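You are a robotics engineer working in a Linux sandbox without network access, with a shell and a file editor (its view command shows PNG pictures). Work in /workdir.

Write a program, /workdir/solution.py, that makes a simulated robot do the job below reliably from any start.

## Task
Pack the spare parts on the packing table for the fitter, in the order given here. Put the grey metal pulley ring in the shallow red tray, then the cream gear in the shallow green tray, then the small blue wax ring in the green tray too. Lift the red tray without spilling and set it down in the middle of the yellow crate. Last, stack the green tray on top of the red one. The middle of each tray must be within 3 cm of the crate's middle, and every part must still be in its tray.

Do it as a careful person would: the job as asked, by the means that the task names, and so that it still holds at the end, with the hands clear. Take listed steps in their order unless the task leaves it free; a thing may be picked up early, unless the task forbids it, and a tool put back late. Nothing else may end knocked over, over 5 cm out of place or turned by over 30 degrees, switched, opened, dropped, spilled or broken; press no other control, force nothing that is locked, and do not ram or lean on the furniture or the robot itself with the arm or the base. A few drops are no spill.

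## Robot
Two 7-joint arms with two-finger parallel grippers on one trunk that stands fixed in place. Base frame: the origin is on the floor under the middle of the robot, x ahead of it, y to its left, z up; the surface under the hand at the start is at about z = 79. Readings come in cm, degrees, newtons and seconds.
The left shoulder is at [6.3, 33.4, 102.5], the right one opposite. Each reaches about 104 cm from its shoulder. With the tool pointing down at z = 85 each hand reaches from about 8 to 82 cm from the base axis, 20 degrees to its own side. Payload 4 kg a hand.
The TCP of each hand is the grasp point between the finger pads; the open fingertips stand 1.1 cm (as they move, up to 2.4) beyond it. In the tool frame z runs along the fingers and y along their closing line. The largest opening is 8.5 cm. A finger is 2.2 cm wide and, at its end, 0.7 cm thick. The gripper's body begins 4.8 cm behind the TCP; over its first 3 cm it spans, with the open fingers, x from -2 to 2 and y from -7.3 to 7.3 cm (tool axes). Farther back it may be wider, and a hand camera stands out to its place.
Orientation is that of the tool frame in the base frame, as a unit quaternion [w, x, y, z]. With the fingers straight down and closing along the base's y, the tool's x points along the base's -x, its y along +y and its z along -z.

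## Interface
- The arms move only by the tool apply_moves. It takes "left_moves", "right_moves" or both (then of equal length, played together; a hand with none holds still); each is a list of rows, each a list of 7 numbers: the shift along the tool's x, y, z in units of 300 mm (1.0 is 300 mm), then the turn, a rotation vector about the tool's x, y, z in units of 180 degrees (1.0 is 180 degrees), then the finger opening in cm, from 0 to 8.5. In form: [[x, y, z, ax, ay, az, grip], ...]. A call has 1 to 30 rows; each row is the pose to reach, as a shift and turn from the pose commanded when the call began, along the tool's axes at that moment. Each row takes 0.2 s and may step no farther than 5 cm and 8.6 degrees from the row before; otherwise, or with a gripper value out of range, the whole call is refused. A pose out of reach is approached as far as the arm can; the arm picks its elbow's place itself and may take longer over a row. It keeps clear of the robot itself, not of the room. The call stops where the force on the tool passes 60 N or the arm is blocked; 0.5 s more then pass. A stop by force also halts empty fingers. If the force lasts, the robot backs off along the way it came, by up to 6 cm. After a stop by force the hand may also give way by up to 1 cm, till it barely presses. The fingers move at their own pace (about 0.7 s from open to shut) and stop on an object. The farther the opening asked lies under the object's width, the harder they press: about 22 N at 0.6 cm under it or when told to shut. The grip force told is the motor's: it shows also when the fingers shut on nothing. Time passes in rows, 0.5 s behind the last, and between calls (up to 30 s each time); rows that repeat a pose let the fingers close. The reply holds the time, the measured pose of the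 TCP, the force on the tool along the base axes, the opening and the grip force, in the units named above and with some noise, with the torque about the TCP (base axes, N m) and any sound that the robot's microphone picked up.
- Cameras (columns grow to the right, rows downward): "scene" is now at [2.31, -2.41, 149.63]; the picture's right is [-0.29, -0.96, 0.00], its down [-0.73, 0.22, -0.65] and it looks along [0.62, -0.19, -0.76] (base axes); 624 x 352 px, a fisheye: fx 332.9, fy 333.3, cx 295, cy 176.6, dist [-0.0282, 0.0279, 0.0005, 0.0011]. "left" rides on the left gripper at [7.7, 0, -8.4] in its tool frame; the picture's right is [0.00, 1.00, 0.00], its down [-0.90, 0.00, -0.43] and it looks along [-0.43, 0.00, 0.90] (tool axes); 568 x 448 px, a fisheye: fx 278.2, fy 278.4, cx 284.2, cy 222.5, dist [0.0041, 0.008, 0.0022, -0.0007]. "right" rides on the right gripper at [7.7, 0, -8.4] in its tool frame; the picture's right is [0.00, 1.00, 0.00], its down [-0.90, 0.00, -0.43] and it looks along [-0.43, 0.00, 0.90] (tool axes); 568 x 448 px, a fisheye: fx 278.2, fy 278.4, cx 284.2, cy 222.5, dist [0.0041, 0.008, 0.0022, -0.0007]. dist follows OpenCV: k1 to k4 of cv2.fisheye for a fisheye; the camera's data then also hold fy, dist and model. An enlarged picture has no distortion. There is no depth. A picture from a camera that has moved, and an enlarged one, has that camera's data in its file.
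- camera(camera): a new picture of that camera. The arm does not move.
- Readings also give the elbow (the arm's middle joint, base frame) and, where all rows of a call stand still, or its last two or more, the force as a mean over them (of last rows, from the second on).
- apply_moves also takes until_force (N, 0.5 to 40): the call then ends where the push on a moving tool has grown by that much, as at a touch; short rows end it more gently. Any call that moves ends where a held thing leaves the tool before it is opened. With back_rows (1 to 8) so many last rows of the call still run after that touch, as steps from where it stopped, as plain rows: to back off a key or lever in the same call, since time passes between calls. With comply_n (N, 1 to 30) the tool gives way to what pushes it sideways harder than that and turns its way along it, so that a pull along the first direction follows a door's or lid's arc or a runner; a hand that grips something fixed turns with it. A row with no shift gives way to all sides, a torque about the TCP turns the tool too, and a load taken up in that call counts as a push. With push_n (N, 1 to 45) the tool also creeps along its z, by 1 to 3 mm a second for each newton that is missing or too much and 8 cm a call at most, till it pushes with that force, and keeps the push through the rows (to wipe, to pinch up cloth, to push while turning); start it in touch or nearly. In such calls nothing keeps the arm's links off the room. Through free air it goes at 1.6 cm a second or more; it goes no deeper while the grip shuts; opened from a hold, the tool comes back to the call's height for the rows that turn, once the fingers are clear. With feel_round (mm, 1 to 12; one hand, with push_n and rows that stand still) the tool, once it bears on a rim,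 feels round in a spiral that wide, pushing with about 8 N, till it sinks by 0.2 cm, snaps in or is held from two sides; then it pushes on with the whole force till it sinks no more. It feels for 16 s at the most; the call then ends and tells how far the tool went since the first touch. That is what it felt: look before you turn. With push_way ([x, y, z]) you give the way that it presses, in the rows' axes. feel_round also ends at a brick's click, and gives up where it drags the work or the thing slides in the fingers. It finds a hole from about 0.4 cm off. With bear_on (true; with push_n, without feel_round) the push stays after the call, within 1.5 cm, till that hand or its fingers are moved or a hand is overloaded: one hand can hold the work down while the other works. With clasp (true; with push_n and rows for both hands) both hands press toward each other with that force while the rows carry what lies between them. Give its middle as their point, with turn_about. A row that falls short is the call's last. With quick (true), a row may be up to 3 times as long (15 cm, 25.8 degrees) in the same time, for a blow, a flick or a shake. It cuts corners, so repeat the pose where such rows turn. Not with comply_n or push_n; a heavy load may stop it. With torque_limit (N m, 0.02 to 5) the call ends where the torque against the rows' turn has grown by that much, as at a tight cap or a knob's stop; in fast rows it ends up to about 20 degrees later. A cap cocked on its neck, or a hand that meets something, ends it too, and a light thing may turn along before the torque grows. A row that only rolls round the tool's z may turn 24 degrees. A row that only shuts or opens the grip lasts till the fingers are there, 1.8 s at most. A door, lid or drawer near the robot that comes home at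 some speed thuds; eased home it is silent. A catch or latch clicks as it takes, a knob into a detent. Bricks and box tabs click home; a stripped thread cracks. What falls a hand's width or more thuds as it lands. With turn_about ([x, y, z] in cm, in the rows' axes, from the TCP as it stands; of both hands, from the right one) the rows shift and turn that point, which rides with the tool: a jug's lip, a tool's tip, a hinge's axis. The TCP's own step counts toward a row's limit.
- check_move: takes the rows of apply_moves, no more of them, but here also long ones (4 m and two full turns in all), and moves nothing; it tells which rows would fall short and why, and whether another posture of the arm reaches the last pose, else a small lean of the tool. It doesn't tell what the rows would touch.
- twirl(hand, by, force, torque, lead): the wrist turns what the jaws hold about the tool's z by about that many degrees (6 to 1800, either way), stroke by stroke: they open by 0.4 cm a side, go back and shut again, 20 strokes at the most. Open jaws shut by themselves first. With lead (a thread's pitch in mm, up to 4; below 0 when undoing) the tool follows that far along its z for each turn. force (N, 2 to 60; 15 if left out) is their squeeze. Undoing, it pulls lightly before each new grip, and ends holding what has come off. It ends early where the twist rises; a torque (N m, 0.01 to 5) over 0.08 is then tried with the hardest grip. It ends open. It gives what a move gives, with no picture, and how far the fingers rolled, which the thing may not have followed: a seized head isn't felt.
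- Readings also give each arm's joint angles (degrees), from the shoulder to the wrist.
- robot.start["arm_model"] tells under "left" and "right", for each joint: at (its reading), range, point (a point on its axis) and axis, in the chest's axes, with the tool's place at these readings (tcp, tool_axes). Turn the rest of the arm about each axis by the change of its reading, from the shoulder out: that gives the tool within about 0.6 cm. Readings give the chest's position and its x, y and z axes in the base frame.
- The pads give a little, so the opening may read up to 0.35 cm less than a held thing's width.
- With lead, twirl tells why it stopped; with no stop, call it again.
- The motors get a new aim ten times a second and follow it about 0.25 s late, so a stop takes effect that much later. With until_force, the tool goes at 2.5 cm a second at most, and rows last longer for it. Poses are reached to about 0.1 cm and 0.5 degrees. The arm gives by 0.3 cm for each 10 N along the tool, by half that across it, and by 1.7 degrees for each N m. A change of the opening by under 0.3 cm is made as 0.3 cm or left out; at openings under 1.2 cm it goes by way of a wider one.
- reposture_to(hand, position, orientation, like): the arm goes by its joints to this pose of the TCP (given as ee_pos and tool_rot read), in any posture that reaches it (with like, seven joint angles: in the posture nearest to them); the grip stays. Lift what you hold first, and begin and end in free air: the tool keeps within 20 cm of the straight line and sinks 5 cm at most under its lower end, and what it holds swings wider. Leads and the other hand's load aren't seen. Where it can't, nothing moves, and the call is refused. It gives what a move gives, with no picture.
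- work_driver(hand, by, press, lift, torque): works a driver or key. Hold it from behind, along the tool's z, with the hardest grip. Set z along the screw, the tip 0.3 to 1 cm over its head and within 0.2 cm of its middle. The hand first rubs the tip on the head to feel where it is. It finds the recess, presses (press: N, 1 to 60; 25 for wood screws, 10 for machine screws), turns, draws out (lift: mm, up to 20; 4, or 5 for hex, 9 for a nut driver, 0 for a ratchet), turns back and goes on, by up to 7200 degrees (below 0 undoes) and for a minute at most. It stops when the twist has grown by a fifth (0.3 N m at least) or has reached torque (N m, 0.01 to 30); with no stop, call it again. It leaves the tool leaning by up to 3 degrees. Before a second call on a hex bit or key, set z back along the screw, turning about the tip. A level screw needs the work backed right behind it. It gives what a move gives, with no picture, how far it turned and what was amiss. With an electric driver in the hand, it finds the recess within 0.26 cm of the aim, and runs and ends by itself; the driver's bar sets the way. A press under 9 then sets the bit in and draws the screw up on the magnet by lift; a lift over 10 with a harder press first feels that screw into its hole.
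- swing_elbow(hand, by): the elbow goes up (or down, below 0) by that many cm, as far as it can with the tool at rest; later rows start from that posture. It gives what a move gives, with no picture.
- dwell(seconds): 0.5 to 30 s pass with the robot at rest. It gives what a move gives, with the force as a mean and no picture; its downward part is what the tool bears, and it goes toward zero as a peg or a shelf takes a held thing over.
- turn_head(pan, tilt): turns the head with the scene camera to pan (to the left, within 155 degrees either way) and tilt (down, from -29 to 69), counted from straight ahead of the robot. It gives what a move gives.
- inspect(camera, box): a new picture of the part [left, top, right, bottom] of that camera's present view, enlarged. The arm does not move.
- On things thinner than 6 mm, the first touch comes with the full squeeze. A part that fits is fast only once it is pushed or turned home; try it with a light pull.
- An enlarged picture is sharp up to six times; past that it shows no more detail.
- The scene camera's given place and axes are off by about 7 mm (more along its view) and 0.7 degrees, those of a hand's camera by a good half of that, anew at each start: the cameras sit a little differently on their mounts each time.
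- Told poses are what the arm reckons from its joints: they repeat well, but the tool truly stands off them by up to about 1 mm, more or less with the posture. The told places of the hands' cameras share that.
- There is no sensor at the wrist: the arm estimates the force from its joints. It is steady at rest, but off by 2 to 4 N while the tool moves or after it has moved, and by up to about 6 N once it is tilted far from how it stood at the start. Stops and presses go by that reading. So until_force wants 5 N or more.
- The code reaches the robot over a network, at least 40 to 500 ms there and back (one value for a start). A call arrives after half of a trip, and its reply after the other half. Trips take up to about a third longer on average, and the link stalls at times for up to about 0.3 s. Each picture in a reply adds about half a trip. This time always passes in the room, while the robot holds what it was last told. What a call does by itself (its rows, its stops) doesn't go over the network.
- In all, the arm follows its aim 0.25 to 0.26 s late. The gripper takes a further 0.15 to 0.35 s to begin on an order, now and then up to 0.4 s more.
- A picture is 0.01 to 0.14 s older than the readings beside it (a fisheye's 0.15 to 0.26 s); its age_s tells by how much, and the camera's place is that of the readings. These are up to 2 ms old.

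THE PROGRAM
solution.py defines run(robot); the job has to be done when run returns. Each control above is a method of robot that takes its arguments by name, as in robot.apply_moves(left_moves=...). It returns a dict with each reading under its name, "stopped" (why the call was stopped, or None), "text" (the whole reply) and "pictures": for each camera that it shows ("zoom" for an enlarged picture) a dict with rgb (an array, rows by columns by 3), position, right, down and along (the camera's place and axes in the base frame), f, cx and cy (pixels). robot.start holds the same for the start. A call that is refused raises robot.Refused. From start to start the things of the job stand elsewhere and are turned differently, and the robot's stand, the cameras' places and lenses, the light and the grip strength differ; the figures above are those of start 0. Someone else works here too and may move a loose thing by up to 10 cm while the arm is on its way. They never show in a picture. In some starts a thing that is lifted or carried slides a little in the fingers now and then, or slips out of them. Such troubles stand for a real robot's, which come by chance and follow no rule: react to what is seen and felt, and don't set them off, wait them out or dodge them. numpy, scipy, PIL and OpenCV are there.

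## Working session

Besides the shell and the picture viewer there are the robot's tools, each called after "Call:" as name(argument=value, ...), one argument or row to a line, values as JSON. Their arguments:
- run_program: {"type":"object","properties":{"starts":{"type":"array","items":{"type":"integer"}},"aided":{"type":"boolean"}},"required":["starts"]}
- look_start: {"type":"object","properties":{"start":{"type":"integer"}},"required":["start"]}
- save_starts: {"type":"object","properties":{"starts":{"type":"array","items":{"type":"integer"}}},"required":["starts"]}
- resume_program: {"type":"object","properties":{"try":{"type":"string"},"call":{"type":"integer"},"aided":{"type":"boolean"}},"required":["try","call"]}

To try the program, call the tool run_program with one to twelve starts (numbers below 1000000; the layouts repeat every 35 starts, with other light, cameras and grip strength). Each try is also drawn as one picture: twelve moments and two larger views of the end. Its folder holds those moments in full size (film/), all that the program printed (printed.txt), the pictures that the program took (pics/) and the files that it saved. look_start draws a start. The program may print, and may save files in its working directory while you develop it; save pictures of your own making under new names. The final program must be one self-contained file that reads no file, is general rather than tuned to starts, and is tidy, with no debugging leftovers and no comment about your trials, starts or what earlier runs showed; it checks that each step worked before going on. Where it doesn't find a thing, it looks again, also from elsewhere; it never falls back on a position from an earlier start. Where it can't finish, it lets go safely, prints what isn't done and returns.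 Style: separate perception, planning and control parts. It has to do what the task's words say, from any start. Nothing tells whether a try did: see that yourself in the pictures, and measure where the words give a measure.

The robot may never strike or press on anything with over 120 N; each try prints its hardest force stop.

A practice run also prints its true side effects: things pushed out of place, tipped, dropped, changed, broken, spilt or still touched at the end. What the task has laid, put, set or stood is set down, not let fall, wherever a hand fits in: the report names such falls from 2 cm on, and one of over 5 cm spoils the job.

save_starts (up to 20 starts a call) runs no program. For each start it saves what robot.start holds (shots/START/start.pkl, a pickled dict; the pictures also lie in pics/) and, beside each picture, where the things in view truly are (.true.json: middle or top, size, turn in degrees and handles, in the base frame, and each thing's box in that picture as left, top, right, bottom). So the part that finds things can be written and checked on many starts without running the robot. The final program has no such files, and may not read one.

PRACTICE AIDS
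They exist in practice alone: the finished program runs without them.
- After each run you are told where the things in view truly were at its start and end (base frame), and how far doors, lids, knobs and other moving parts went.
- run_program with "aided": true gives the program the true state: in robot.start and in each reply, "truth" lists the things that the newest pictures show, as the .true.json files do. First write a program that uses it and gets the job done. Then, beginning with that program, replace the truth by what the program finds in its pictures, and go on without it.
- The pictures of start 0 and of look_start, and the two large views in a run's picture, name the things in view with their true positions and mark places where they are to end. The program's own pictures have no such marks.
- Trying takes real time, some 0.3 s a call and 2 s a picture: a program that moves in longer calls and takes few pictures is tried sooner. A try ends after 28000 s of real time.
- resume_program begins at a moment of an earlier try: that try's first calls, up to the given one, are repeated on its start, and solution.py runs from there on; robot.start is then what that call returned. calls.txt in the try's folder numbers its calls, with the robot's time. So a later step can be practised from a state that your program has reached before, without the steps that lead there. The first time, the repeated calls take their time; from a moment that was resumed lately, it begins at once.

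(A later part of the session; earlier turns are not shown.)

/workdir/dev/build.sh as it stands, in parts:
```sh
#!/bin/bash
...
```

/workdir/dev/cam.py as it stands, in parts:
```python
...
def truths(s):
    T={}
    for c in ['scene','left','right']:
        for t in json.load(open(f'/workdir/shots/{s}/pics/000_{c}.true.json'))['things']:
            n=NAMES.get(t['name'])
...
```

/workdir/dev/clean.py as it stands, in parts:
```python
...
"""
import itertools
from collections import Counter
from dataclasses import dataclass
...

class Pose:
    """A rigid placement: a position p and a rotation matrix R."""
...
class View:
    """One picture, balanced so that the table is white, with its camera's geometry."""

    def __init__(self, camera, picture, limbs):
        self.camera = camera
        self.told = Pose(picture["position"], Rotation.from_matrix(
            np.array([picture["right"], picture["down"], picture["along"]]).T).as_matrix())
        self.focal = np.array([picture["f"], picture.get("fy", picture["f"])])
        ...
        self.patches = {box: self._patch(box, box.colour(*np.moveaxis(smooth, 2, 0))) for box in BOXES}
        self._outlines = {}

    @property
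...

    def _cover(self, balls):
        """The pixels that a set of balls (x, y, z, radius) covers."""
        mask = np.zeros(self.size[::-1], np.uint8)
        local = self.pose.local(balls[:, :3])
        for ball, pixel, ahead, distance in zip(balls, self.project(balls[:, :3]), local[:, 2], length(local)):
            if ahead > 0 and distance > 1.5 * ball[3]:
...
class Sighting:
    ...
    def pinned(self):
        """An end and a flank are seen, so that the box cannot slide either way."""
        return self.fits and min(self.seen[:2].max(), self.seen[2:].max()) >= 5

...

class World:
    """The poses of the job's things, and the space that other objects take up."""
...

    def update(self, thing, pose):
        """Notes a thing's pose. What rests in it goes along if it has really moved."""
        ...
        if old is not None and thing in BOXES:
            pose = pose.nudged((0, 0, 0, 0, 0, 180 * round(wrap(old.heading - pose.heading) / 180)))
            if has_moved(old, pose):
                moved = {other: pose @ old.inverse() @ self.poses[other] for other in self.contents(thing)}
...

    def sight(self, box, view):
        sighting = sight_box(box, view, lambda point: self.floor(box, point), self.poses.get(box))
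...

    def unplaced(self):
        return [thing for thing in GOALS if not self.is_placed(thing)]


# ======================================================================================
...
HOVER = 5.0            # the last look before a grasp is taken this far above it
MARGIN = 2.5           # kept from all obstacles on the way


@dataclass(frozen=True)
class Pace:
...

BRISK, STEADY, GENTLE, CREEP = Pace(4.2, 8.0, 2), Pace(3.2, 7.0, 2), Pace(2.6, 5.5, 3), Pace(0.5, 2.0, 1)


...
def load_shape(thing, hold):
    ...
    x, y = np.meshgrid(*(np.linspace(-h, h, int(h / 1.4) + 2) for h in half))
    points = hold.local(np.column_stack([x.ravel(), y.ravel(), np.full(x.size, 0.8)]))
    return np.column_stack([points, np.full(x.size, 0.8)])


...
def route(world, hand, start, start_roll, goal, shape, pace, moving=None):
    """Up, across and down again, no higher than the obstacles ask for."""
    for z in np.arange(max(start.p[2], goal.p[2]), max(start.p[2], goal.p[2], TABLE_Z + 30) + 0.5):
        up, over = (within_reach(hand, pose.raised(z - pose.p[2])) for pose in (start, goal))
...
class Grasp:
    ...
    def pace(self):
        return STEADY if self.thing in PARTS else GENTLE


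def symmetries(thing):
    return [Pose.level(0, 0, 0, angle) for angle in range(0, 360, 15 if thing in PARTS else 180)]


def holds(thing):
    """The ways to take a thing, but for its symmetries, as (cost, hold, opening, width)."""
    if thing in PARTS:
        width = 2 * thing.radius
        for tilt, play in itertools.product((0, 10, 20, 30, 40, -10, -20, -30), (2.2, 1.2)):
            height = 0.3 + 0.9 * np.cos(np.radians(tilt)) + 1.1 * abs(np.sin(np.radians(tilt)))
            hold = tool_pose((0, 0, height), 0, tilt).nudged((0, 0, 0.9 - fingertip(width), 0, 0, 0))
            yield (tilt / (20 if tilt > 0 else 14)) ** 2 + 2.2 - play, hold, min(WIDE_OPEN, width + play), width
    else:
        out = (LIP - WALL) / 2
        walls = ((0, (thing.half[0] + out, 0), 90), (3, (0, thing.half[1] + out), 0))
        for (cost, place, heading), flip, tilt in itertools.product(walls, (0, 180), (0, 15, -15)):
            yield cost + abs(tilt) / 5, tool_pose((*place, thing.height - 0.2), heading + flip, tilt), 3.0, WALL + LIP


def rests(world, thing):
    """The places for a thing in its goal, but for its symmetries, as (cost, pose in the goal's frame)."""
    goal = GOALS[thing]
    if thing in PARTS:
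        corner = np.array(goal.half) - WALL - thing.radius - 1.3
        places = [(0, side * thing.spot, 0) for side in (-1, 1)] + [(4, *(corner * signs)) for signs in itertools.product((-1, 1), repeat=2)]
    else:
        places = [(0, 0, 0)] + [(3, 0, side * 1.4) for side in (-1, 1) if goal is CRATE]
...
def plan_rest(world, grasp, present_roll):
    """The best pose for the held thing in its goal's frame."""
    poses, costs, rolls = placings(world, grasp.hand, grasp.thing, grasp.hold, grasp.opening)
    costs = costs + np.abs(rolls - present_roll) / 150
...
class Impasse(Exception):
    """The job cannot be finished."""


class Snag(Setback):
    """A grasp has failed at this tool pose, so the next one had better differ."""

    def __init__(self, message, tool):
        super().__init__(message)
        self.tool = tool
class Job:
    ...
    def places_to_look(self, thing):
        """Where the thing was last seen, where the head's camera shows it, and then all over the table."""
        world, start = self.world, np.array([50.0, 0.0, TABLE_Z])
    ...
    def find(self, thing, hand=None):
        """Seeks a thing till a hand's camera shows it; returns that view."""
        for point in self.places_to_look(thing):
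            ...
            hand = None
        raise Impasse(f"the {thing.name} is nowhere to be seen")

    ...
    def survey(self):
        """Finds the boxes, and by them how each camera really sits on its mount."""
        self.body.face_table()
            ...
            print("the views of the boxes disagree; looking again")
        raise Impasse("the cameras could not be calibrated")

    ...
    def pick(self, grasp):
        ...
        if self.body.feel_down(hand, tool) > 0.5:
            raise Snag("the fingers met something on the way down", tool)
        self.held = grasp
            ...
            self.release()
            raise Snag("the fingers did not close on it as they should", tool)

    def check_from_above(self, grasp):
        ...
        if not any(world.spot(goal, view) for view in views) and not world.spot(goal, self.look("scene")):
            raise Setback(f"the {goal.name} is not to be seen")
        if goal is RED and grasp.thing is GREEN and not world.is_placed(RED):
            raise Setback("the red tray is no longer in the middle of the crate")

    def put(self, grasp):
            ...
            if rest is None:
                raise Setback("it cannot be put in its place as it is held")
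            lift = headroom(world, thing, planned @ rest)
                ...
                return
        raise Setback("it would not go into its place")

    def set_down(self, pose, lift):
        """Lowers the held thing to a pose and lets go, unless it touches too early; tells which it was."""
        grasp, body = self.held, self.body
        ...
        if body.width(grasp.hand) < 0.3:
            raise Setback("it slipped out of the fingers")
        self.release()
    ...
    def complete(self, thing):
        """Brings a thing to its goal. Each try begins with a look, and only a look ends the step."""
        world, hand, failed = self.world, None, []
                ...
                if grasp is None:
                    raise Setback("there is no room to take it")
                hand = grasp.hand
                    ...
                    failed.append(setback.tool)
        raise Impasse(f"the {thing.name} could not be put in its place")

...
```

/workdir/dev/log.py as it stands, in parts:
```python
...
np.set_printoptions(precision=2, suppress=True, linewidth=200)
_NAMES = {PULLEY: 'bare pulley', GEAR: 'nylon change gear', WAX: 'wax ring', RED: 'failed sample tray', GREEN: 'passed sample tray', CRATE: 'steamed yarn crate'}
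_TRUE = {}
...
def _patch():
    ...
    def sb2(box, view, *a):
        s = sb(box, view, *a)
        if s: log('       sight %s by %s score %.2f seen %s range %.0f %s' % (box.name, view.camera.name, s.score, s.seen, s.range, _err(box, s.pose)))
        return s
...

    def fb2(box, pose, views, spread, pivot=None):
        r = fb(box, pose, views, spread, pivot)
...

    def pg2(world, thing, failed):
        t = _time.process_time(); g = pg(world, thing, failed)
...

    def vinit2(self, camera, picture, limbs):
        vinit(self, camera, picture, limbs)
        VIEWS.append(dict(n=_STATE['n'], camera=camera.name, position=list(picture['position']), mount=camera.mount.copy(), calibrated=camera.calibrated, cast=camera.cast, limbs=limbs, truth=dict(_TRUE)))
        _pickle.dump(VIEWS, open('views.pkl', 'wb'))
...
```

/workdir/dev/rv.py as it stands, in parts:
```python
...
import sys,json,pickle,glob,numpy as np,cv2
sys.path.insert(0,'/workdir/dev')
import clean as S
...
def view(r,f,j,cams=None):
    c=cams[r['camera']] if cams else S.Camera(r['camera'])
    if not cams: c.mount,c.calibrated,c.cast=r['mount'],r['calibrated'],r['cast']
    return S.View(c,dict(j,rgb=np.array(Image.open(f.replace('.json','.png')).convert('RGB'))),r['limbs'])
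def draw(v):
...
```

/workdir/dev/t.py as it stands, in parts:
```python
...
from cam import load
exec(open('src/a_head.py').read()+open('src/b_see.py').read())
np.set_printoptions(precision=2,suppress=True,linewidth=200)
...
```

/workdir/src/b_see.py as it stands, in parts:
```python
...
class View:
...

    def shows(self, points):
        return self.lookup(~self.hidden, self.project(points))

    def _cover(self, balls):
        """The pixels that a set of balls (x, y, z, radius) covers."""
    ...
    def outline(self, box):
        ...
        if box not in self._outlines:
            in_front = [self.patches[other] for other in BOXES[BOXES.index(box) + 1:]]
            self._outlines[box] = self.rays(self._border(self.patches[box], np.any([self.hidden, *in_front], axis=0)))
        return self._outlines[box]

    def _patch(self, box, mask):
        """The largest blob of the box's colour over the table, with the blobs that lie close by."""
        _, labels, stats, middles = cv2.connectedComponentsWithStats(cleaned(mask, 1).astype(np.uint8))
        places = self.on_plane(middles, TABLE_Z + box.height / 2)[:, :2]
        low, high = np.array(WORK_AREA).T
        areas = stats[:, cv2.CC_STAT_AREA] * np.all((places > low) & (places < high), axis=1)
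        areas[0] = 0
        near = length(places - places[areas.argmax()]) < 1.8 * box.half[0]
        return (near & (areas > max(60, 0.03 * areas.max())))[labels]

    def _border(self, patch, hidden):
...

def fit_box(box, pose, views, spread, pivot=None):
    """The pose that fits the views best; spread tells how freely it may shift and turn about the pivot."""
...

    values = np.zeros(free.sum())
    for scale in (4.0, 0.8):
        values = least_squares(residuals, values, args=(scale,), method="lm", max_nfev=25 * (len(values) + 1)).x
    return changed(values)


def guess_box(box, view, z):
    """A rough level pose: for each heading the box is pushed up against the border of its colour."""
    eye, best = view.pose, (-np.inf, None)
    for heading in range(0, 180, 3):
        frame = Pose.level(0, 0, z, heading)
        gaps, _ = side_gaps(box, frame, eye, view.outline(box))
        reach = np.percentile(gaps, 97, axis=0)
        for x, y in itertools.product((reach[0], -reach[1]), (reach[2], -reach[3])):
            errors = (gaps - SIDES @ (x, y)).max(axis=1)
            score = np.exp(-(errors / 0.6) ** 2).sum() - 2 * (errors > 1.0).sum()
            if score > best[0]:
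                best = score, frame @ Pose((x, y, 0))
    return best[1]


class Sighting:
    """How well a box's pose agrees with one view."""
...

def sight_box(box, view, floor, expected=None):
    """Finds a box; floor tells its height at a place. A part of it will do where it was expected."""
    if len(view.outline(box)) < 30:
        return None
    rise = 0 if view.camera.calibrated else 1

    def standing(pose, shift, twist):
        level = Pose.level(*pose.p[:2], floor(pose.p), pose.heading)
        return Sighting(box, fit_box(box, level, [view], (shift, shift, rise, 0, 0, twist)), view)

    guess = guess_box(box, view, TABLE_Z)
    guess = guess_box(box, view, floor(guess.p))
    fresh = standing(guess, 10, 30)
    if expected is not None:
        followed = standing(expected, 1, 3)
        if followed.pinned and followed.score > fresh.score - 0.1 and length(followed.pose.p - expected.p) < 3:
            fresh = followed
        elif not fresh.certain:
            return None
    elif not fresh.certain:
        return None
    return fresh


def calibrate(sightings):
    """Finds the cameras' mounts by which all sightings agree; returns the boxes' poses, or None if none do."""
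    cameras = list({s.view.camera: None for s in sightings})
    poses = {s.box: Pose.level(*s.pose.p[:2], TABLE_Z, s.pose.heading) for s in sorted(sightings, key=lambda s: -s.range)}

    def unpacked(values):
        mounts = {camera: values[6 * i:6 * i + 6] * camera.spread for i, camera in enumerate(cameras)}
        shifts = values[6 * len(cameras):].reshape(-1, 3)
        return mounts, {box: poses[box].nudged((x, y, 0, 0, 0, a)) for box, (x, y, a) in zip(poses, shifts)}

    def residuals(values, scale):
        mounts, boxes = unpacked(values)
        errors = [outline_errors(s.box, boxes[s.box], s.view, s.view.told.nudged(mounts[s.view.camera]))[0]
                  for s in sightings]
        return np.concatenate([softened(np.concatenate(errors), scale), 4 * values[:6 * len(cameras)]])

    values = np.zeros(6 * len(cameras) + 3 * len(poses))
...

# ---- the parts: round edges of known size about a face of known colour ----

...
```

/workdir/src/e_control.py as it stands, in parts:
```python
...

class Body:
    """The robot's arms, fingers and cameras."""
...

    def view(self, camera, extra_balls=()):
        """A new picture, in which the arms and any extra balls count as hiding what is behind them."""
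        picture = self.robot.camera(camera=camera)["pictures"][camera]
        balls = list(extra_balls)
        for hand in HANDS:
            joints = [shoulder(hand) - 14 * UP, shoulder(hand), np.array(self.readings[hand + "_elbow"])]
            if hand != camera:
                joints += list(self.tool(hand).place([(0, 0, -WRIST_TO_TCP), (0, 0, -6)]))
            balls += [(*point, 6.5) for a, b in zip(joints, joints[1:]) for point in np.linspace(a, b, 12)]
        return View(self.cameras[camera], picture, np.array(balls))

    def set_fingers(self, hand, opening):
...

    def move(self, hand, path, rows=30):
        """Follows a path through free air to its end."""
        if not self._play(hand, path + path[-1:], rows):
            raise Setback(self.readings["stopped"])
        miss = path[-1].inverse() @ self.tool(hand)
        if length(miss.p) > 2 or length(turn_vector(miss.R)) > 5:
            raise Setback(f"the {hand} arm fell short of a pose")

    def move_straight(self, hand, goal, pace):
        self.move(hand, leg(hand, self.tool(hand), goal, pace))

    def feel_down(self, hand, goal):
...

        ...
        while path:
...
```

```bash
cd /workdir && python3 - <<'EOF'
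def sub(p, a, b, n=1):
    s=open(p).read(); assert s.count(a)>=1, (p,a[:60]); open(p,'w').write(s.replace(a,b) if n==0 else s.replace(a,b,n))
B='src/b_see.py'
sub(B,'''    def shows(self, points):
        return self.lookup(~self.hidden, self.project(points))

''','')
sub(B,'''            in_front = [self.patches[other] for other in BOXES[BOXES.index(box) + 1:]]
            self._outlines[box] = self.rays(self._border(self.patches[box], np.any([self.hidden, *in_front], axis=0)))
        return self._outlines[box]
''','''            in_front = [self.patches[other] for other in BOXES[BOXES.index(box) + 1:]]
            border = self._border(self.patches[box], np.any([self.hidden, *in_front], axis=0))
            self._outlines[box] = self.rays(border[self._outermost(self.patches[box], border)])
        return self._outlines[box]

    def _outermost(self, patch, border):
        """Which points of a border lie near the patch's hull, and so not round a label or a thing in front."""
        if not len(border):
            return np.zeros(0, bool)
        pixels = np.argwhere(patch & grown(~patch, 1))[:, ::-1]
        hull = cv2.convexHull(self.on_plane(pixels, TABLE_Z)[:, :2].astype(np.float32))
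        return np.array([cv2.pointPolygonTest(hull, point, True) < 1.5
                         for point in self.on_plane(border, TABLE_Z)[:, :2].tolist()])
''')
s=open(B).read()
a=s.index('def guess_box('); b=s.index('class Sighting:')
s=s[:a]+'''def guess_box(box, view, z):
    """Two rough level poses, crosswise to each other, with the box pushed up against the border of its colour."""
    eye, guesses = view.pose, []
    for heading in range(0, 180, 3):
        frame = Pose.level(0, 0, z, heading)
        gaps, _ = side_gaps(box, frame, eye, view.outline(box))
        reach = np.percentile(gaps, 97, axis=0)
        for x, y in itertools.product(*((high, -low, (high - low) / 2) for high, low in reach.reshape(2, 2))):
            errors = (gaps - SIDES @ (x, y)).max(axis=1)
            guesses.append((np.exp(-(errors / 0.8) ** 2).sum() - 2 * (errors > 1.5).sum(), heading, x, y))
    best = max(guesses)
    other = max(guess for guess in guesses if abs(wrap(guess[1] - best[1], 180)) > 45)
    return [Pose.level(0, 0, z, heading) @ Pose((x, y, 0)) for _, heading, x, y in (best, other)]


'''+s[b:]
a=s.index('def sight_box('); b=s.index('# ---- the parts:')
s=s[:a]+'''def sight_box(box, view, floor, expected=None):
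    """Finds a box; floor tells its height at a place. A part of it will do where it was expected."""
    if len(view.outline(box)) < 30:
        return None
    rise = 0 if view.camera.calibrated else 1

    def standing(pose, shift, twist):
        level = Pose.level(*pose.p[:2], floor(pose.p), pose.heading)
        return Sighting(box, fit_box(box, level, [view], (shift, shift, rise, 0, 0, twist)), view)

    guesses = guess_box(box, view, floor(guess_box(box, view, TABLE_Z)[0].p))
    best = max((standing(guess, 10, 30) for guess in guesses), key=lambda sighting: sighting.score)
    trusted = best.certain and abs(best.pose.p[2] - floor(best.pose.p)) < 4
    if expected is not None:
        followed = standing(expected, 1, 3)
        if followed.pinned and followed.score > best.score - 0.1 and length(followed.pose.p - expected.p) < 3:
            best, trusted = followed, True
    if box is not CRATE and view.camera.calibrated and best.score < 0.8:
        leaning = max((Sighting(box, fit_box(box, guess, [view], (5, 5, 3, 15, 15, 15)), view) for guess in guesses),
                      key=lambda sighting: sighting.score)
        if leaning.certain and leaning.seen.min() >= 5 and leaning.score > max(0.8, best.score + 0.15):
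            best, trusted = leaning, True
    return best if trusted else None


def sight_hold(box, tool, hold, views):
    """The tool's pose in the frame of a tray that it holds; the tray may have slid and tipped in the fingers."""
    views = [view for view in views if len(view.outline(box)) >= 30]
    if not views:
        return hold
    side = np.sign(hold.inverse().p[1])
    starts = [tool.nudged((0, 0, 0, side * tipped, 0, 0)) @ hold.inverse() for tipped in (0, -15, 15, 35)]
    fits = [fit_box(box, start, views, (2.0, 0.15, 1.5, 5.0, 10.0, 1.5), tool) for start in starts]
    return max(fits, key=lambda pose: sum(Sighting(box, pose, view).score for view in views)).inverse() @ tool


def adjust(sightings):
    """The cameras' mounts and the boxes' poses by which the sightings agree best, and each sighting's error."""
    cameras = list({s.view.camera: None for s in sightings})
    poses = {s.box: Pose.level(*s.pose.p[:2], TABLE_Z, s.pose.heading)
             for s in sorted(sightings, key=lambda s: s.score * s.seen.sum())}
    split = 6 * len(cameras)

    def explain(values):
        mounts = {camera: change * camera.spread for camera, change in zip(cameras, values[:split].reshape(-1, 6))}
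        boxes = {box: poses[box].nudged((x, y, 0, 0, 0, angle))
                 for box, (x, y, angle) in zip(poses, values[split:].reshape(-1, 3))}
        errors = [outline_errors(s.box, boxes[s.box], s.view, s.view.told.nudged(mounts[s.view.camera]))[0]
                  for s in sightings]
        return mounts, boxes, errors

    def residuals(values, scale):
        return np.concatenate([softened(np.concatenate(explain(values)[2]), scale), 4 * values[:split]])

    mounts, boxes, errors = explain(solve(residuals, split + 3 * len(poses), 12))
    return mounts, boxes, [np.median(np.abs(error)) for error in errors]


def calibrate(sightings):
    """Sets the cameras' mounts from those sightings that agree; returns the boxes' poses, or None if too few do."""
    sightings = list(sightings)
    while True:
        tray_views = Counter(s.view.camera.name for s in sightings if s.box is not CRATE)
        if min(tray_views[hand] for hand in HANDS) < 2 or not tray_views["scene"]:
            return None
        mounts, poses, errors = adjust(sightings)
        if max(errors) < 1.0:
            break
        del sightings[np.argmax(errors)]
    for camera, mount in mounts.items():
        camera.mount, camera.calibrated = mount, True
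    return poses


'''+s[b:]
s=s.replace('''    values = np.zeros(free.sum())
    for scale in (4.0, 0.8):
        values = least_squares(residuals, values, args=(scale,), method="lm", max_nfev=25 * (len(values) + 1)).x
    return changed(values)
''','''    return changed(solve(residuals, free.sum(), 25))
''')
s=s.replace('''def fit_box(box''','''def solve(residuals, count, steps):
    """Least squares from zero, first lenient toward large errors and then strict."""
    values = np.zeros(count)
    for scale in (4.0, 0.8):
        values = least_squares(residuals, values, args=(scale,), method="lm", max_nfev=steps * (count + 1)).x
    return values


def fit_box(box''',1)
open(B,'w').write(s)
EOF
dev/build.sh
cat > dev/treg.py <<'EOF'
"""box sightings in all recorded views against the truth"""
import sys,glob,time; sys.path.insert(0,'/workdir/dev')
from rv import *
np.set_printoptions(precision=2,suppress=True)
N={S.RED:'failed sample tray',S.GREEN:'passed sample tray',S.CRATE:'steamed yarn crate'}
tot={}
for run in sys.argv[1:]:
    for r,f,j in views(run):
        v=view(r,f,j); T=json.load(open(f.replace('.json','.true.json')))['things'] if glob.glob(f.replace('.json','.true.json')) else list(r['truth'].values())
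        T={**r['truth'],**{t['name']:t for t in T if 'centre' in t}}
        for b in S.BOXES:
            t=T.get(N[b])
            if not t: continue
            z=t['centre'][2]-b.height/2+(0.05 if b is not S.CRATE else 0)
            if z>84 or t['tilt']>0: continue
            P=S.Pose.level(*t['centre'][:2],z,t['yaw'])
            for mode,e in (('fresh',None),('exp',P)):
                t0=time.process_time(); s=S.sight_box(b,v,lambda p:z,e); dt=time.process_time()-t0
                if s and not (r['camera']=='scene' or s.range<55): s=None
                k=(mode,b.name,'scene' if r['camera']=='scene' else 'hand',r['calibrated']); tot.setdefault(k,[0,0,[],0]); tot[k][0]+=1; tot[k][3]=max(tot[k][3],dt)
                if s:
                    err=S.length(s.pose.p-P.p); yaw=abs(S.wrap(s.pose.heading-P.heading,180)); tot[k][1]+=1; tot[k][2].append(err)
                    if err>(0.7 if r['calibrated'] else 3.2) or yaw>2.5 or s.pose.tilt>1: print(f,mode,b.name,'err',s.pose.p-P.p,'yaw %.1f tilt %.1f score %.2f'%(yaw,s.pose.tilt,s.score),s.seen,'range %.0f'%s.range)
for k,(n,m,e,dt) in sorted(tot.items()): print(k,n,m,'med %.2f max %.2f'%(np.median(e),max(e)) if e else '','cpu %.2f'%dt)
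EOF
ls runs/011_start1/pics | grep -c true; time python3 dev/treg.py runs/011_start{1,2,3,4,5,6} > /tmp/a.txt & python3 dev/treg.py runs/011_start{7,9,10,11,25,31} > /tmp/b.txt; wait; cat /tmp/a.txt /tmp/b.txt
```

```text
1406 solution.py
0
runs/011_start2/pics/074_right.json exp yellow crate err [-0.84  0.05  0.  ] yaw 0.0 tilt 0.0 score 0.88 [0 8 0 7] range 49
runs/011_start6/pics/029_left.json exp yellow crate err [-1.11 -0.16  0.  ] yaw 0.5 tilt 0.0 score 0.59 [ 5  2 17  0] range 53
('exp', 'green tray', 'hand', False) 48 24 med 0.64 max 1.09 cpu 0.17
('exp', 'green tray', 'hand', True) 99 52 med 0.08 max 0.33 cpu 0.24
('exp', 'green tray', 'scene', False) 14 14 med 1.47 max 1.56 cpu 0.12
('exp', 'green tray', 'scene', True) 5 5 med 0.07 max 0.17 cpu 0.10
('exp', 'red tray', 'hand', False) 48 24 med 0.72 max 0.90 cpu 0.24
('exp', 'red tray', 'hand', True) 99 41 med 0.08 max 0.17 cpu 0.23
('exp', 'red tray', 'scene', False) 14 14 med 1.74 max 2.20 cpu 0.14
('exp', 'red tray', 'scene', True) 5 4 med 0.11 max 0.31 cpu 0.09
('exp', 'yellow crate', 'hand', False) 45 3 med 1.14 max 1.14 cpu 0.29
('exp', 'yellow crate', 'hand', True) 104 31 med 0.11 max 1.12 cpu 0.35
('exp', 'yellow crate', 'scene', False) 12 12 med 1.27 max 2.29 cpu 0.18
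('exp', 'yellow crate', 'scene', True) 10 10 med 0.13 max 0.23 cpu 0.11
('fresh', 'green tray', 'hand', False) 48 24 med 0.64 max 1.09 cpu 0.18
('fresh', 'green tray', 'hand', True) 99 47 med 0.08 max 0.33 cpu 0.23
('fresh', 'green tray', 'scene', False) 14 14 med 1.57 max 1.99 cpu 0.11
('fresh', 'green tray', 'scene', True) 5 5 med 0.07 max 0.18 cpu 0.09
('fresh', 'red tray', 'hand', False) 48 24 med 0.72 max 0.90 cpu 0.23
('fresh', 'red tray', 'hand', True) 99 38 med 0.08 max 0.17 cpu 0.22
('fresh', 'red tray', 'scene', False) 14 14 med 2.08 max 2.27 cpu 0.12
('fresh', 'red tray', 'scene', True) 5 4 med 0.11 max 0.31 cpu 0.08
('fresh', 'yellow crate', 'hand', False) 45 2 med 0.99 max 1.18 cpu 0.22
('fresh', 'yellow crate', 'hand', True) 104 15 med 0.12 max 0.42 cpu 0.25
('fresh', 'yellow crate', 'scene', False) 12 12 med 1.27 max 2.29 cpu 0.17
('fresh', 'yellow crate', 'scene', True) 10 10 med 0.13 max 0.23 cpu 0.10
runs/011_start11/pics/126_scene.json fresh red tray err [ 1.28 -0.23  0.  ] yaw 0.1 tilt 0.0 score 0.89 [12  4 21  0] range 91
runs/011_start11/pics/126_scene.json exp red tray err [ 1.27 -0.23  0.  ] yaw 0.1 tilt 0.0 score 0.89 [ 4 12  0 21] range 91
('exp', 'green tray', 'hand', False) 48 24 med 0.34 max 0.66 cpu 0.19
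('exp', 'green tray', 'hand', True) 106 51 med 0.11 max 0.25 cpu 0.39
('exp', 'green tray', 'scene', False) 14 14 med 1.20 max 1.58 cpu 0.17
('exp', 'green tray', 'scene', True) 7 7 med 0.17 max 0.26 cpu 0.15
('exp', 'red tray', 'hand', False) 48 24 med 0.45 max 0.74 cpu 0.16
('exp', 'red tray', 'hand', True) 106 34 med 0.07 max 0.48 cpu 0.27
('exp', 'red tray', 'scene', False) 14 14 med 1.21 max 2.37 cpu 0.13
('exp', 'red tray', 'scene', True) 7 7 med 0.20 max 1.29 cpu 0.09
('exp', 'yellow crate', 'hand', False) 48 12 med 0.74 max 1.92 cpu 0.26
('exp', 'yellow crate', 'hand', True) 111 39 med 0.12 max 0.63 cpu 0.19
('exp', 'yellow crate', 'scene', False) 14 14 med 0.98 max 2.11 cpu 0.18
('exp', 'yellow crate', 'scene', True) 12 12 med 0.16 max 0.25 cpu 0.11
('fresh', 'green tray', 'hand', False) 48 24 med 0.34 max 0.66 cpu 0.18
('fresh', 'green tray', 'hand', True) 106 47 med 0.11 max 0.25 cpu 0.39
('fresh', 'green tray', 'scene', False) 14 14 med 1.24 max 1.79 cpu 0.14
('fresh', 'green tray', 'scene', True) 7 7 med 0.17 max 0.26 cpu 0.15
('fresh', 'red tray', 'hand', False) 48 24 med 0.45 max 0.74 cpu 0.13
('fresh', 'red tray', 'hand', True) 106 33 med 0.07 max 0.24 cpu 0.25
('fresh', 'red tray', 'scene', False) 14 14 med 1.51 max 2.35 cpu 0.13
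('fresh', 'red tray', 'scene', True) 7 6 med 0.19 max 1.30 cpu 0.08
('fresh', 'yellow crate', 'hand', False) 48 7 med 0.66 max 0.75 cpu 0.20
('fresh', 'yellow crate', 'hand', True) 111 17 med 0.11 max 0.26 cpu 0.17
('fresh', 'yellow crate', 'scene', False) 14 14 med 0.99 max 2.12 cpu 0.18
('fresh', 'yellow crate', 'scene', True) 12 12 med 0.16 max 0.25 cpu 0.11
real	1m24.110s
user	1m21.382s
sys	0m0.471s
```

```bash
cd /workdir && python3 - <<'EOF'
def sub(p, a, b, n=1):
    s=open(p).read(); assert s.count(a)>=1, (p,a[:60]); open(p,'w').write(s.replace(a,b) if n==0 else s.replace(a,b,n))
B='src/b_see.py'
sub(B,'''    """One picture, balanced so that the table is white, with its camera's geometry."""

    def __init__(self, camera, picture, limbs):''','''    """One picture, balanced so that the table is white, with its camera's geometry.

    The robot's limbs may hide anything in it, and the crate's rim may hide the trays; both are given as balls.
    """

    def __init__(self, camera, picture, limbs, rim):''')
sub(B,'''        self._outlines = {}
''','''        self._in_front = {CRATE: [self.patches[RED], self.patches[GREEN]],
                          RED: [self.patches[GREEN], self._cover(rim)], GREEN: [self._cover(rim)]}
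        self._outlines = {}
''')
sub(B,'''            in_front = [self.patches[other] for other in BOXES[BOXES.index(box) + 1:]]
            border = self._border(self.patches[box], np.any([self.hidden, *in_front], axis=0))
''','''            border = self._border(self.patches[box], np.any([self.hidden, *self._in_front[box]], axis=0))
''')
sub(B,'''min(self.seen[:2].max(), self.seen[2:].max()) >= 5''','''min(self.seen[:2].max(), self.seen[2:].max()) >= self.box.half[0] / 2''')

C='src/c_world.py'
sub(C,'''    def sight(self, box, view):''','''    def notice_moves(self, view, boxes):
        """Notes those of these boxes that a view shows to have moved."""
        for box in boxes:
            sighting = box in self.poses and self.sight(box, view)
            if sighting and sighting.certain and has_moved(self.poses[box], aligned(sighting.pose, self.poses[box])):
                self.update(box, sighting.pose)

    def sight(self, box, view):''')
sub(C,'''            pose = pose.nudged((0, 0, 0, 0, 0, 180 * round(wrap(old.heading - pose.heading) / 180)))
''','''            pose = aligned(pose, old)
''')
sub(C,'''class World:''','''def aligned(pose, like):
    """A box looks the same after half a turn; this is the one of its two poses that is nearer to like."""
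    return pose.nudged((0, 0, 0, 0, 0, 180 * round(wrap(like.heading - pose.heading) / 180)))


class World:''')
sub(C,'''    def update(self, thing, pose):''','''    def rim(self):
        """Balls (x, y, z, radius) along the crate's rim."""
        if CRATE not in self.poses:
            return np.zeros((0, 4))
        x, y = np.add(CRATE.half, (LIP - WALL) / 2)
        corners = [(*corner, CRATE.height) for corner in ((x, y), (-x, y), (-x, -y), (x, -y), (x, y))]
        points = np.concatenate([np.linspace(a, b, 50) for a, b in zip(corners, corners[1:])])
        return balls(self.poses[CRATE].place(points), 0.9)

    def update(self, thing, pose):''')
sub(C,'''
    def unplaced(self):
        return [thing for thing in GOALS if not self.is_placed(thing)]
''','')
sub('src/a_head.py','''class Pose:''','''def balls(points, radius):
    return np.column_stack([points, np.full(len(points), radius)])


class Pose:''')
sub(B,'''    def _cover(self, balls):
        """The pixels that a set of balls (x, y, z, radius) covers."""
        mask = np.zeros(self.size[::-1], np.uint8)
        local = self.pose.local(balls[:, :3])
        for ball, pixel, ahead, distance in zip(balls, self.project(balls[:, :3]), local[:, 2], length(local)):''','''    def _cover(self, shape):
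        """The pixels that a set of balls (x, y, z, radius) covers."""
        mask = np.zeros(self.size[::-1], np.uint8)
        local = self.pose.local(shape[:, :3])
        for ball, pixel, ahead, distance in zip(shape, self.project(shape[:, :3]), local[:, 2], length(local)):''')

D='src/d_plan.py'
sub(D,'''    points = hold.local(np.column_stack([x.ravel(), y.ravel(), np.full(x.size, 0.8)]))
    return np.column_stack([points, np.full(x.size, 0.8)])
''','''    return balls(hold.local(np.column_stack([x.ravel(), y.ravel(), np.full(x.size, 0.8)])), 0.8)
''')
sub(D,'TABLE_Z + 30) + 0.5','TABLE_Z + 32) + 0.5')
sub(D,'''MARGIN = 2.5           # kept from all obstacles on the way
''','''MARGIN = 2.5           # kept from all obstacles on the way
SAG = 4.0              # a held tray that hangs by up to this angle is levelled by leaning the hand
DROOP = 14.0           # how far the free end of a tray may sink if it tips in the fingers
''')
sub(D,'''        return STEADY if self.thing in PARTS else GENTLE

''','''        return STEADY if self.thing in PARTS else GENTLE

    @property
    def settled(self):
        """The hold once the thing stands. A tray that has tipped in the fingers is pushed back as it lands."""
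        if self.thing in PARTS:
            return self.hold
        tipped = np.degrees(np.arctan(-self.hold.R[2, 1] / self.hold.R[2, 2]))
        lip = Pose((0, 0, (self.thing.height - LIP_DEPTH / 2 - self.hold.p[2]) / self.hold.R[2, 2]))
        return (self.hold @ lip).nudged((0, 0, 0, tipped - np.clip(tipped, -SAG, SAG), 0, 0)) @ lip.inverse()

    def landing(self, pose):
        """The tool's poses as the thing's far edge first touches its place, and as the thing stands at that pose."""
        last = pose @ self.settled
        edge = np.append(-self.settled.p[:2], 0)
        return Pose(last.p + pose.place(edge) - last.place(self.hold.local(edge)), last.R), last


def stretches(world, grasp, path):
    """Cuts a tray's path into short pieces, and into single rows where it would catch on something if it tipped."""
    drooping = load_shape(grasp.thing, grasp.hold) + (0, 0, DROOP, 0)
    piece = []
    for pose, room in zip(path, clearances(world, path, drooping, grasp.thing)):
        piece.append(pose)
        if room < MARGIN or len(piece) == 8 or pose is path[-1]:
            yield piece
            piece = []

''')
sub(D,'''placings(world, grasp.hand, grasp.thing, grasp.hold, grasp.opening)''','''placings(world, grasp.hand, grasp.thing, grasp.settled, grasp.opening)''')

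E='src/e_control.py'
sub(E,'''class Body:''','''class Snag(Setback):
    """The hand has met an obstacle or the arm its limits, so the next try had better use another grasp."""


class Body:''')
sub(E,'''    def view(self, camera, extra_balls=()):
        """A new picture, in which the arms and any extra balls count as hiding what is behind them."""
        picture = self.robot.camera(camera=camera)["pictures"][camera]
        balls = list(extra_balls)
        for hand in HANDS:
            joints = [shoulder(hand) - 14 * UP, shoulder(hand), np.array(self.readings[hand + "_elbow"])]
            if hand != camera:
                joints += list(self.tool(hand).place([(0, 0, -WRIST_TO_TCP), (0, 0, -6)]))
            balls += [(*point, 6.5) for a, b in zip(joints, joints[1:]) for point in np.linspace(a, b, 12)]
        return View(self.cameras[camera], picture, np.array(balls))
''','''    def picture(self, camera):
        return self.robot.camera(camera=camera)["pictures"][camera]

    def limbs(self, camera):
        """Balls that fill those parts of the arms which this camera may see."""
        points = []
        for hand in HANDS:
            joints = [shoulder(hand) - 14 * UP, shoulder(hand), np.array(self.readings[hand + "_elbow"])]
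            if hand != camera:
                joints += list(self.tool(hand).place([(0, 0, -WRIST_TO_TCP), (0, 0, -6)]))
            points += [point for a, b in zip(joints, joints[1:]) for point in np.linspace(a, b, 12)]
        return balls(points, 6.5)
''')
sub(E,'''    def move(self, hand, path, rows=30):
        """Follows a path through free air to its end."""
        if not self._play(hand, path + path[-1:], rows):
            raise Setback(self.readings["stopped"])
''','''    def move(self, hand, path):
        """Follows a path through free air to its end."""
        if not self._play(hand, path + path[-1:]):
            reason = self.readings["stopped"]
            raise Setback("it slipped out of the fingers") if "left the tool" in reason else Snag(reason)
''')
sub(E,'raise Setback(f"the {hand} arm fell short of a pose")','raise Snag(f"the {hand} arm fell short of a pose")')
sub(E,'''    def move_straight(self, hand, goal, pace):
        self.move(hand, leg(hand, self.tool(hand), goal, pace))

''','')
sub(E,"def _play(self, hand, path, most=30, **options):","def _play(self, hand, path, **options):")
sub(E,"path[:most]]","path[:30]]")
EOF
cat > src/f_job.py <<'EOF'


# ======================================================================================
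# The job
# ======================================================================================

MAX_TRIES = 8
PEEK = 4.5   # a held tray is kept this far aside while the camera looks past it


class Impasse(Exception):
    """The job cannot be finished."""


class Tipped(Setback):
    """A tray has turned in the fingers, and its path no longer fits."""


class Job:
    def __init__(self, robot):
        self.body = Body(robot)
        self.world = World()
        self.held = None   # the grasp on the thing in the fingers
        self.done = set()

    # ---- getting about ----

    def travel(self, hand, goal):
        self.park(HANDS[1 - HANDS.index(hand)])
        self._go(hand, goal)

    def park(self, hand):
        if has_moved(self.body.tool(hand), parking_pose(hand)):
            self._go(hand, parking_pose(hand))
        if self.body.twist(hand) > 25:
            self.body.unwind(hand)

    def _go(self, hand, goal):
        start, grasp = (self.world, hand, self.body.tool(hand), self.body.roll(hand)), self.held
        if grasp and grasp.hand == hand:
            self.carry(route(*start, goal, grasp.shape, grasp.pace, grasp.thing))
        else:
            self.body.move(hand, route(*start, goal, hand_shape(self.body.openings[hand]), BRISK))

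    def carry(self, path):
        """Moves the held thing. A tray that tips forces the fingers apart, so their width is watched."""
        grasp = self.held
        if grasp.thing in PARTS:
            return self.body.move(grasp.hand, path)
        for stretch in stretches(self.world, grasp, path):
            self.body.move(grasp.hand, stretch)
            if abs(self.body.width(grasp.hand) - grasp.width) > 0.12:
                self.look_at_load()
                raise Tipped("it has tipped in the fingers")

    # ---- looking ----

    def look(self, camera):
        limbs, grasp = self.body.limbs(camera), self.held
        if grasp and grasp.thing in PARTS:
            limbs = np.concatenate([limbs, balls(self.body.tool(grasp.hand).place([UP]), grasp.thing.radius)])
        view = View(self.body.cameras[camera], self.body.picture(camera), limbs, self.world.rim())
        if view.camera.calibrated:
            self.world.notice_moves(view, [box for box in BOXES if not grasp or box is not grasp.thing])
        if not grasp:
            self.world.carve(view)
        return view

    def look_from(self, hand, pose):
        """A view from this pose, or from as near to it as the arm gets."""
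        with contextlib.suppress(Snag):
            self.travel(hand, pose)
        return self.look(hand)

    def look_at_load(self):
        """Views from where the hand is; they also tell how a tray now sits in the fingers."""
        grasp = self.held
        views = [self.look(grasp.hand), self.look("scene")]
        if grasp.thing in BOXES:
            grasp.hold = sight_hold(grasp.thing, self.body.tool(grasp.hand), grasp.hold, views)
            grasp.width = self.body.width(grasp.hand)
        return views

    def overview(self, things):
        for hand in HANDS:
            self.park(hand)
        view = self.look("scene")
        for thing in things:
            self.world.spot(thing, view)
        return view

    def places_to_look(self, thing):
        """Where the thing was last seen, where the head's camera shows it, and then all over the table."""
        world, start = self.world, np.array([50.0, 0.0, TABLE_Z])
        if thing in world.poses:
            start = world.poses[thing].p
            yield start
            del world.poses[thing]
        self.overview([thing])
        if thing in world.poses:
            yield world.poses[thing].p
            del world.poses[thing]
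        yield from lookouts(start)

    def find(self, thing, hand=None):
        """Seeks a thing till a hand's camera shows it; returns that view."""
        for point in self.places_to_look(thing):
            hand = hand or ("left" if point[1] > 0 else "right")
            self.body.openings[hand] = max(self.body.openings[hand], 3.0)
            if self.body.twist(hand) > 45:
                self.park(hand)
            view = self.look_from(hand, viewpoint(hand, point + thing.height * UP, 24 if thing is CRATE else 17))
            if self.world.spot(thing, view):
                return view
            hand = None
        raise Impasse(f"the {thing.name} is nowhere to be seen")

    def sightings(self, view):
        found = [sighting for sighting in (self.world.sight(box, view) for box in BOXES) if sighting]
        for sighting in found:
            self.world.update(sighting.box, sighting.pose)
        return found

    def survey(self):
        """Finds the boxes, and by them how each camera really sits on its mount."""
        world = self.world
        self.body.face_table()
        for _ in range(3):
            scene = self.overview(BOXES)
            for box in BOXES:
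                if box not in world.poses:
                    self.find(box)
            sightings = self.sightings(scene)
            for hand, tray in zip(("right", "left"), sorted((RED, GREEN), key=lambda box: world.poses[box].p[1])):
                for pose in calibration_poses(hand, world.poses[tray].p):
                    sightings += self.sightings(self.look_from(hand, pose))
            poses = calibrate(sightings)
            if poses:
                world.poses.update(poses)
                for part in PARTS:
                    world.spot(part, scene)
                return
            print("The views of the boxes disagree; looking again.")
        raise Impasse("the cameras could not be calibrated")

    # ---- handling ----

    def pick(self, grasp):
        hand, thing, world = grasp.hand, grasp.thing, self.world
        planned = dict(world.poses)
        self.body.openings[hand] = grasp.opening
        self.travel(hand, (planned[thing] @ grasp.hold).raised(HOVER))
        if not world.spot(thing, self.look(hand)):
            raise Snag("it does not show from over it")
        if any(has_moved(pose, world.poses[other]) for other, pose in planned.items()):
            raise Setback("something has been moved")
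        if self.body.feel_down(hand, world.poses[thing] @ grasp.hold) > 0.5:
            raise Snag("the fingers met something on the way down")
        width = self.body.squeeze(hand)
        if abs(width - grasp.width) > 0.6:
            self.body.set_fingers(hand, grasp.opening)
            raise Snag("the fingers did not close on it as they should")
        self.held, grasp.width = grasp, width

    def sees_goal(self):
        """Looks, from over it, where the held thing's goal is now."""
        world, goal = self.world, GOALS[self.held.thing]
        views = self.look_at_load()
        if not any(world.spot(goal, view) for view in views):
            return False
        if self.held.thing is GREEN and not world.is_placed(RED):
            raise Setback("the red tray is no longer in the middle of the crate")
        return True

    def put(self):
        grasp, world, goal = self.held, self.world, GOALS[self.held.thing]
        peek = PEEK if grasp.thing in BOXES else 0.0
        for _ in range(6):
            rest, planned = plan_rest(world, grasp, self.body.roll(grasp.hand)), world.poses[goal]
            if rest is None:
                raise Snag("it cannot be put in its place as it is held")
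            lift = headroom(world, grasp.thing, planned @ rest)
            aside = Pose((-peek, peek * np.sign(grasp.hold.inverse().p[1]), 0))
            with contextlib.suppress(Tipped):
                self.travel(grasp.hand, within_reach(grasp.hand, (grasp.landing(planned @ rest)[0] @ aside).raised(lift)))
                if not self.sees_goal():
                    if peek > 2 * PEEK:
                        raise Setback(f"the {goal.name} is not to be seen")
                    peek += PEEK
                elif not has_moved(planned, world.poses[goal]) and self.set_down(world.poses[goal] @ rest, lift):
                    return
        raise Snag("it would not go into its place")

    def set_down(self, pose, lift):
        """Lowers the held thing to a pose and lets go, unless it touches too early; tells which it was."""
        grasp, body, hand = self.held, self.body, self.held.hand
        first, last = grasp.landing(pose)
        if length((body.tool(hand).p - first.p)[:2]) > 1:
            self.carry(leg(hand, body.tool(hand), within_reach(hand, first.raised(lift)), grasp.pace))
        self.carry(leg(hand, body.tool(hand), first.raised(3.0), grasp.pace))
        if length(first.p - last.p) > 0.1:
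            body.move(hand, leg(hand, first.raised(3.0), last.raised(3.0), SLOW))
        if body.feel_down(hand, last.raised(-1.0)) > 2.8:
            return False
        if body.width(hand) < 0.3:
            raise Setback("it slipped out of the fingers")
        self.release(pose)
        return True

    def release(self, pose):
        grasp, self.held = self.held, None
        self.world.update(grasp.thing, pose)
        self.body.set_fingers(grasp.hand, grasp.opening)

    def let_go(self):
        """Puts what is still held back where it was taken from. What has slipped out is noted as lying below."""
        grasp, world = self.held, self.world
        if not grasp:
            return
        if self.body.squeeze(grasp.hand) > 0.3:
            origin = world.poses[grasp.thing]
            self.travel(grasp.hand, grasp.landing(origin)[0].raised(HOVER))
            if self.set_down(origin, HOVER):
                return
        pose = self.body.tool(grasp.hand) @ grasp.hold.inverse()
        self.release(Pose.level(*pose.p[:2], world.floor(grasp.thing, pose.p), pose.heading))

    # ---- the steps ----

    def complete(self, thing):
        """Brings a thing to its goal. Each try begins with a look, and only a look ends the step."""
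        world, hand, tried, failed = self.world, None, [], []
        self.done.discard(thing)
        for _ in range(MAX_TRIES):
            try:
                self.let_go()
                view = self.find(thing, hand)
                earlier = list(GOALS)[:list(GOALS).index(thing)]
                undone = [other for other in earlier
                          if GOALS[other] is thing and not world.spot(other, view) or not world.is_placed(other)]
                if undone:
                    self.complete(undone[0])
                    continue
                if world.is_placed(thing):
                    self.done.add(thing)
                    return
                if GOALS[thing] not in world.poses:
                    self.find(GOALS[thing])
                grasp = plan_grasp(world, thing, failed)
                if grasp is None:
                    raise Setback("there is no room to take it")
                hand, tried = grasp.hand, [world.poses[thing] @ grasp.hold]
                self.pick(grasp)
                self.put()
            except Setback as setback:
                print(f"The {thing.name}: {setback}.")
                if isinstance(setback, Snag):
                    failed += tried
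        raise Impasse(f"the {thing.name} could not be put in its place")

    def withdraw(self):
        for _ in range(3):
            try:
                self.let_go()
                for hand in HANDS:
                    self.park(hand)
                return
            except Setback as setback:
                print(f"While withdrawing: {setback}.")


def run(robot):
    job = Job(robot)
    try:
        job.survey()
        for thing in GOALS:
            job.complete(thing)
    except (Impasse, Setback) as trouble:
        print(f"Stopping: {trouble}.")
    job.withdraw()
    for thing, goal in GOALS.items():
        if thing not in job.done:
            print(f"Not done: the {thing.name} is not in its place at the {goal.name}.")
EOF
python3 - <<'EOF'
def sub(p, a, b, n=1):
    s=open(p).read(); assert s.count(a)>=1, (p,a[:60]); open(p,'w').write(s.replace(a,b) if n==0 else s.replace(a,b,n))
sub('/workdir/src/a_head.py','import itertools\n','import contextlib\nimport itertools\n')
sub('/workdir/src/d_plan.py','''BRISK, STEADY, GENTLE, CREEP = Pace(4.2, 8.0, 2), Pace(3.2, 7.0, 2), Pace(2.6, 5.5, 3), Pace(0.5, 2.0, 1)
''','''BRISK, STEADY, GENTLE = Pace(4.2, 8.0, 2), Pace(3.2, 7.0, 2), Pace(2.6, 5.5, 3)
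SLOW, CREEP = Pace(1.0, 2.0, 2), Pace(0.5, 2.0, 1)
''')
sub('/workdir/src/d_plan.py','''    for pose, room in zip(path, clearances(world, path, drooping, grasp.thing)):
        piece.append(pose)
        if room < MARGIN or len(piece) == 8 or pose is path[-1]:
            yield piece
            piece = []
''','''    for pose, room in zip(path, clearances(world, path, drooping, grasp.thing)):
        piece.append(pose)
        if room < MARGIN or len(piece) == 8:
            yield piece
            piece = []
    if piece:
        yield piece
''')
L='/workdir/dev/log.py'
sub(L,'''    def vinit2(self, camera, picture, limbs):
        vinit(self, camera, picture, limbs)''','''    def vinit2(self, camera, picture, limbs, rim):
        vinit(self, camera, picture, limbs, rim)''')
sub(L,"limbs=limbs,","limbs=limbs, rim=rim,")
s=open(L).read()
a=s.index('    def fb2('); b=s.index('    def pg2(')
s=s[:a]+'''    def fb2(box, tool, hold, views):
        r = fb(box, tool, hold, views)
        d = r.inverse() @ hold; P = tool @ r.inverse()
        log('     in hand %s: shift %s turn %s tilt %.1f %s scores %s' % (box.name, d.p, turn_vector(d.R), P.tilt, _err(box, P), [(round(float(Sighting(box, P, v).score), 2), Sighting(box, P, v).seen.tolist()) for v in views if len(v.outline(box))]))
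        return r

'''+s[b:]
s=s.replace('fit_box','sight_hold')
s=s.replace("if s: log('       sight","if s and (s.range < 55 or view.camera.name == 'scene'): log('       sight")
open(L,'w').write(s)
sub('/workdir/dev/rv.py',"r['limbs'])","r['limbs'],r.get('rim',np.zeros((0,4))))")
EOF
dev/build.sh; python3 -m pyflakes dev/clean.py 2>&1 | head
```

```text
1487 solution.py
python3.13: No module named pyflakes
```

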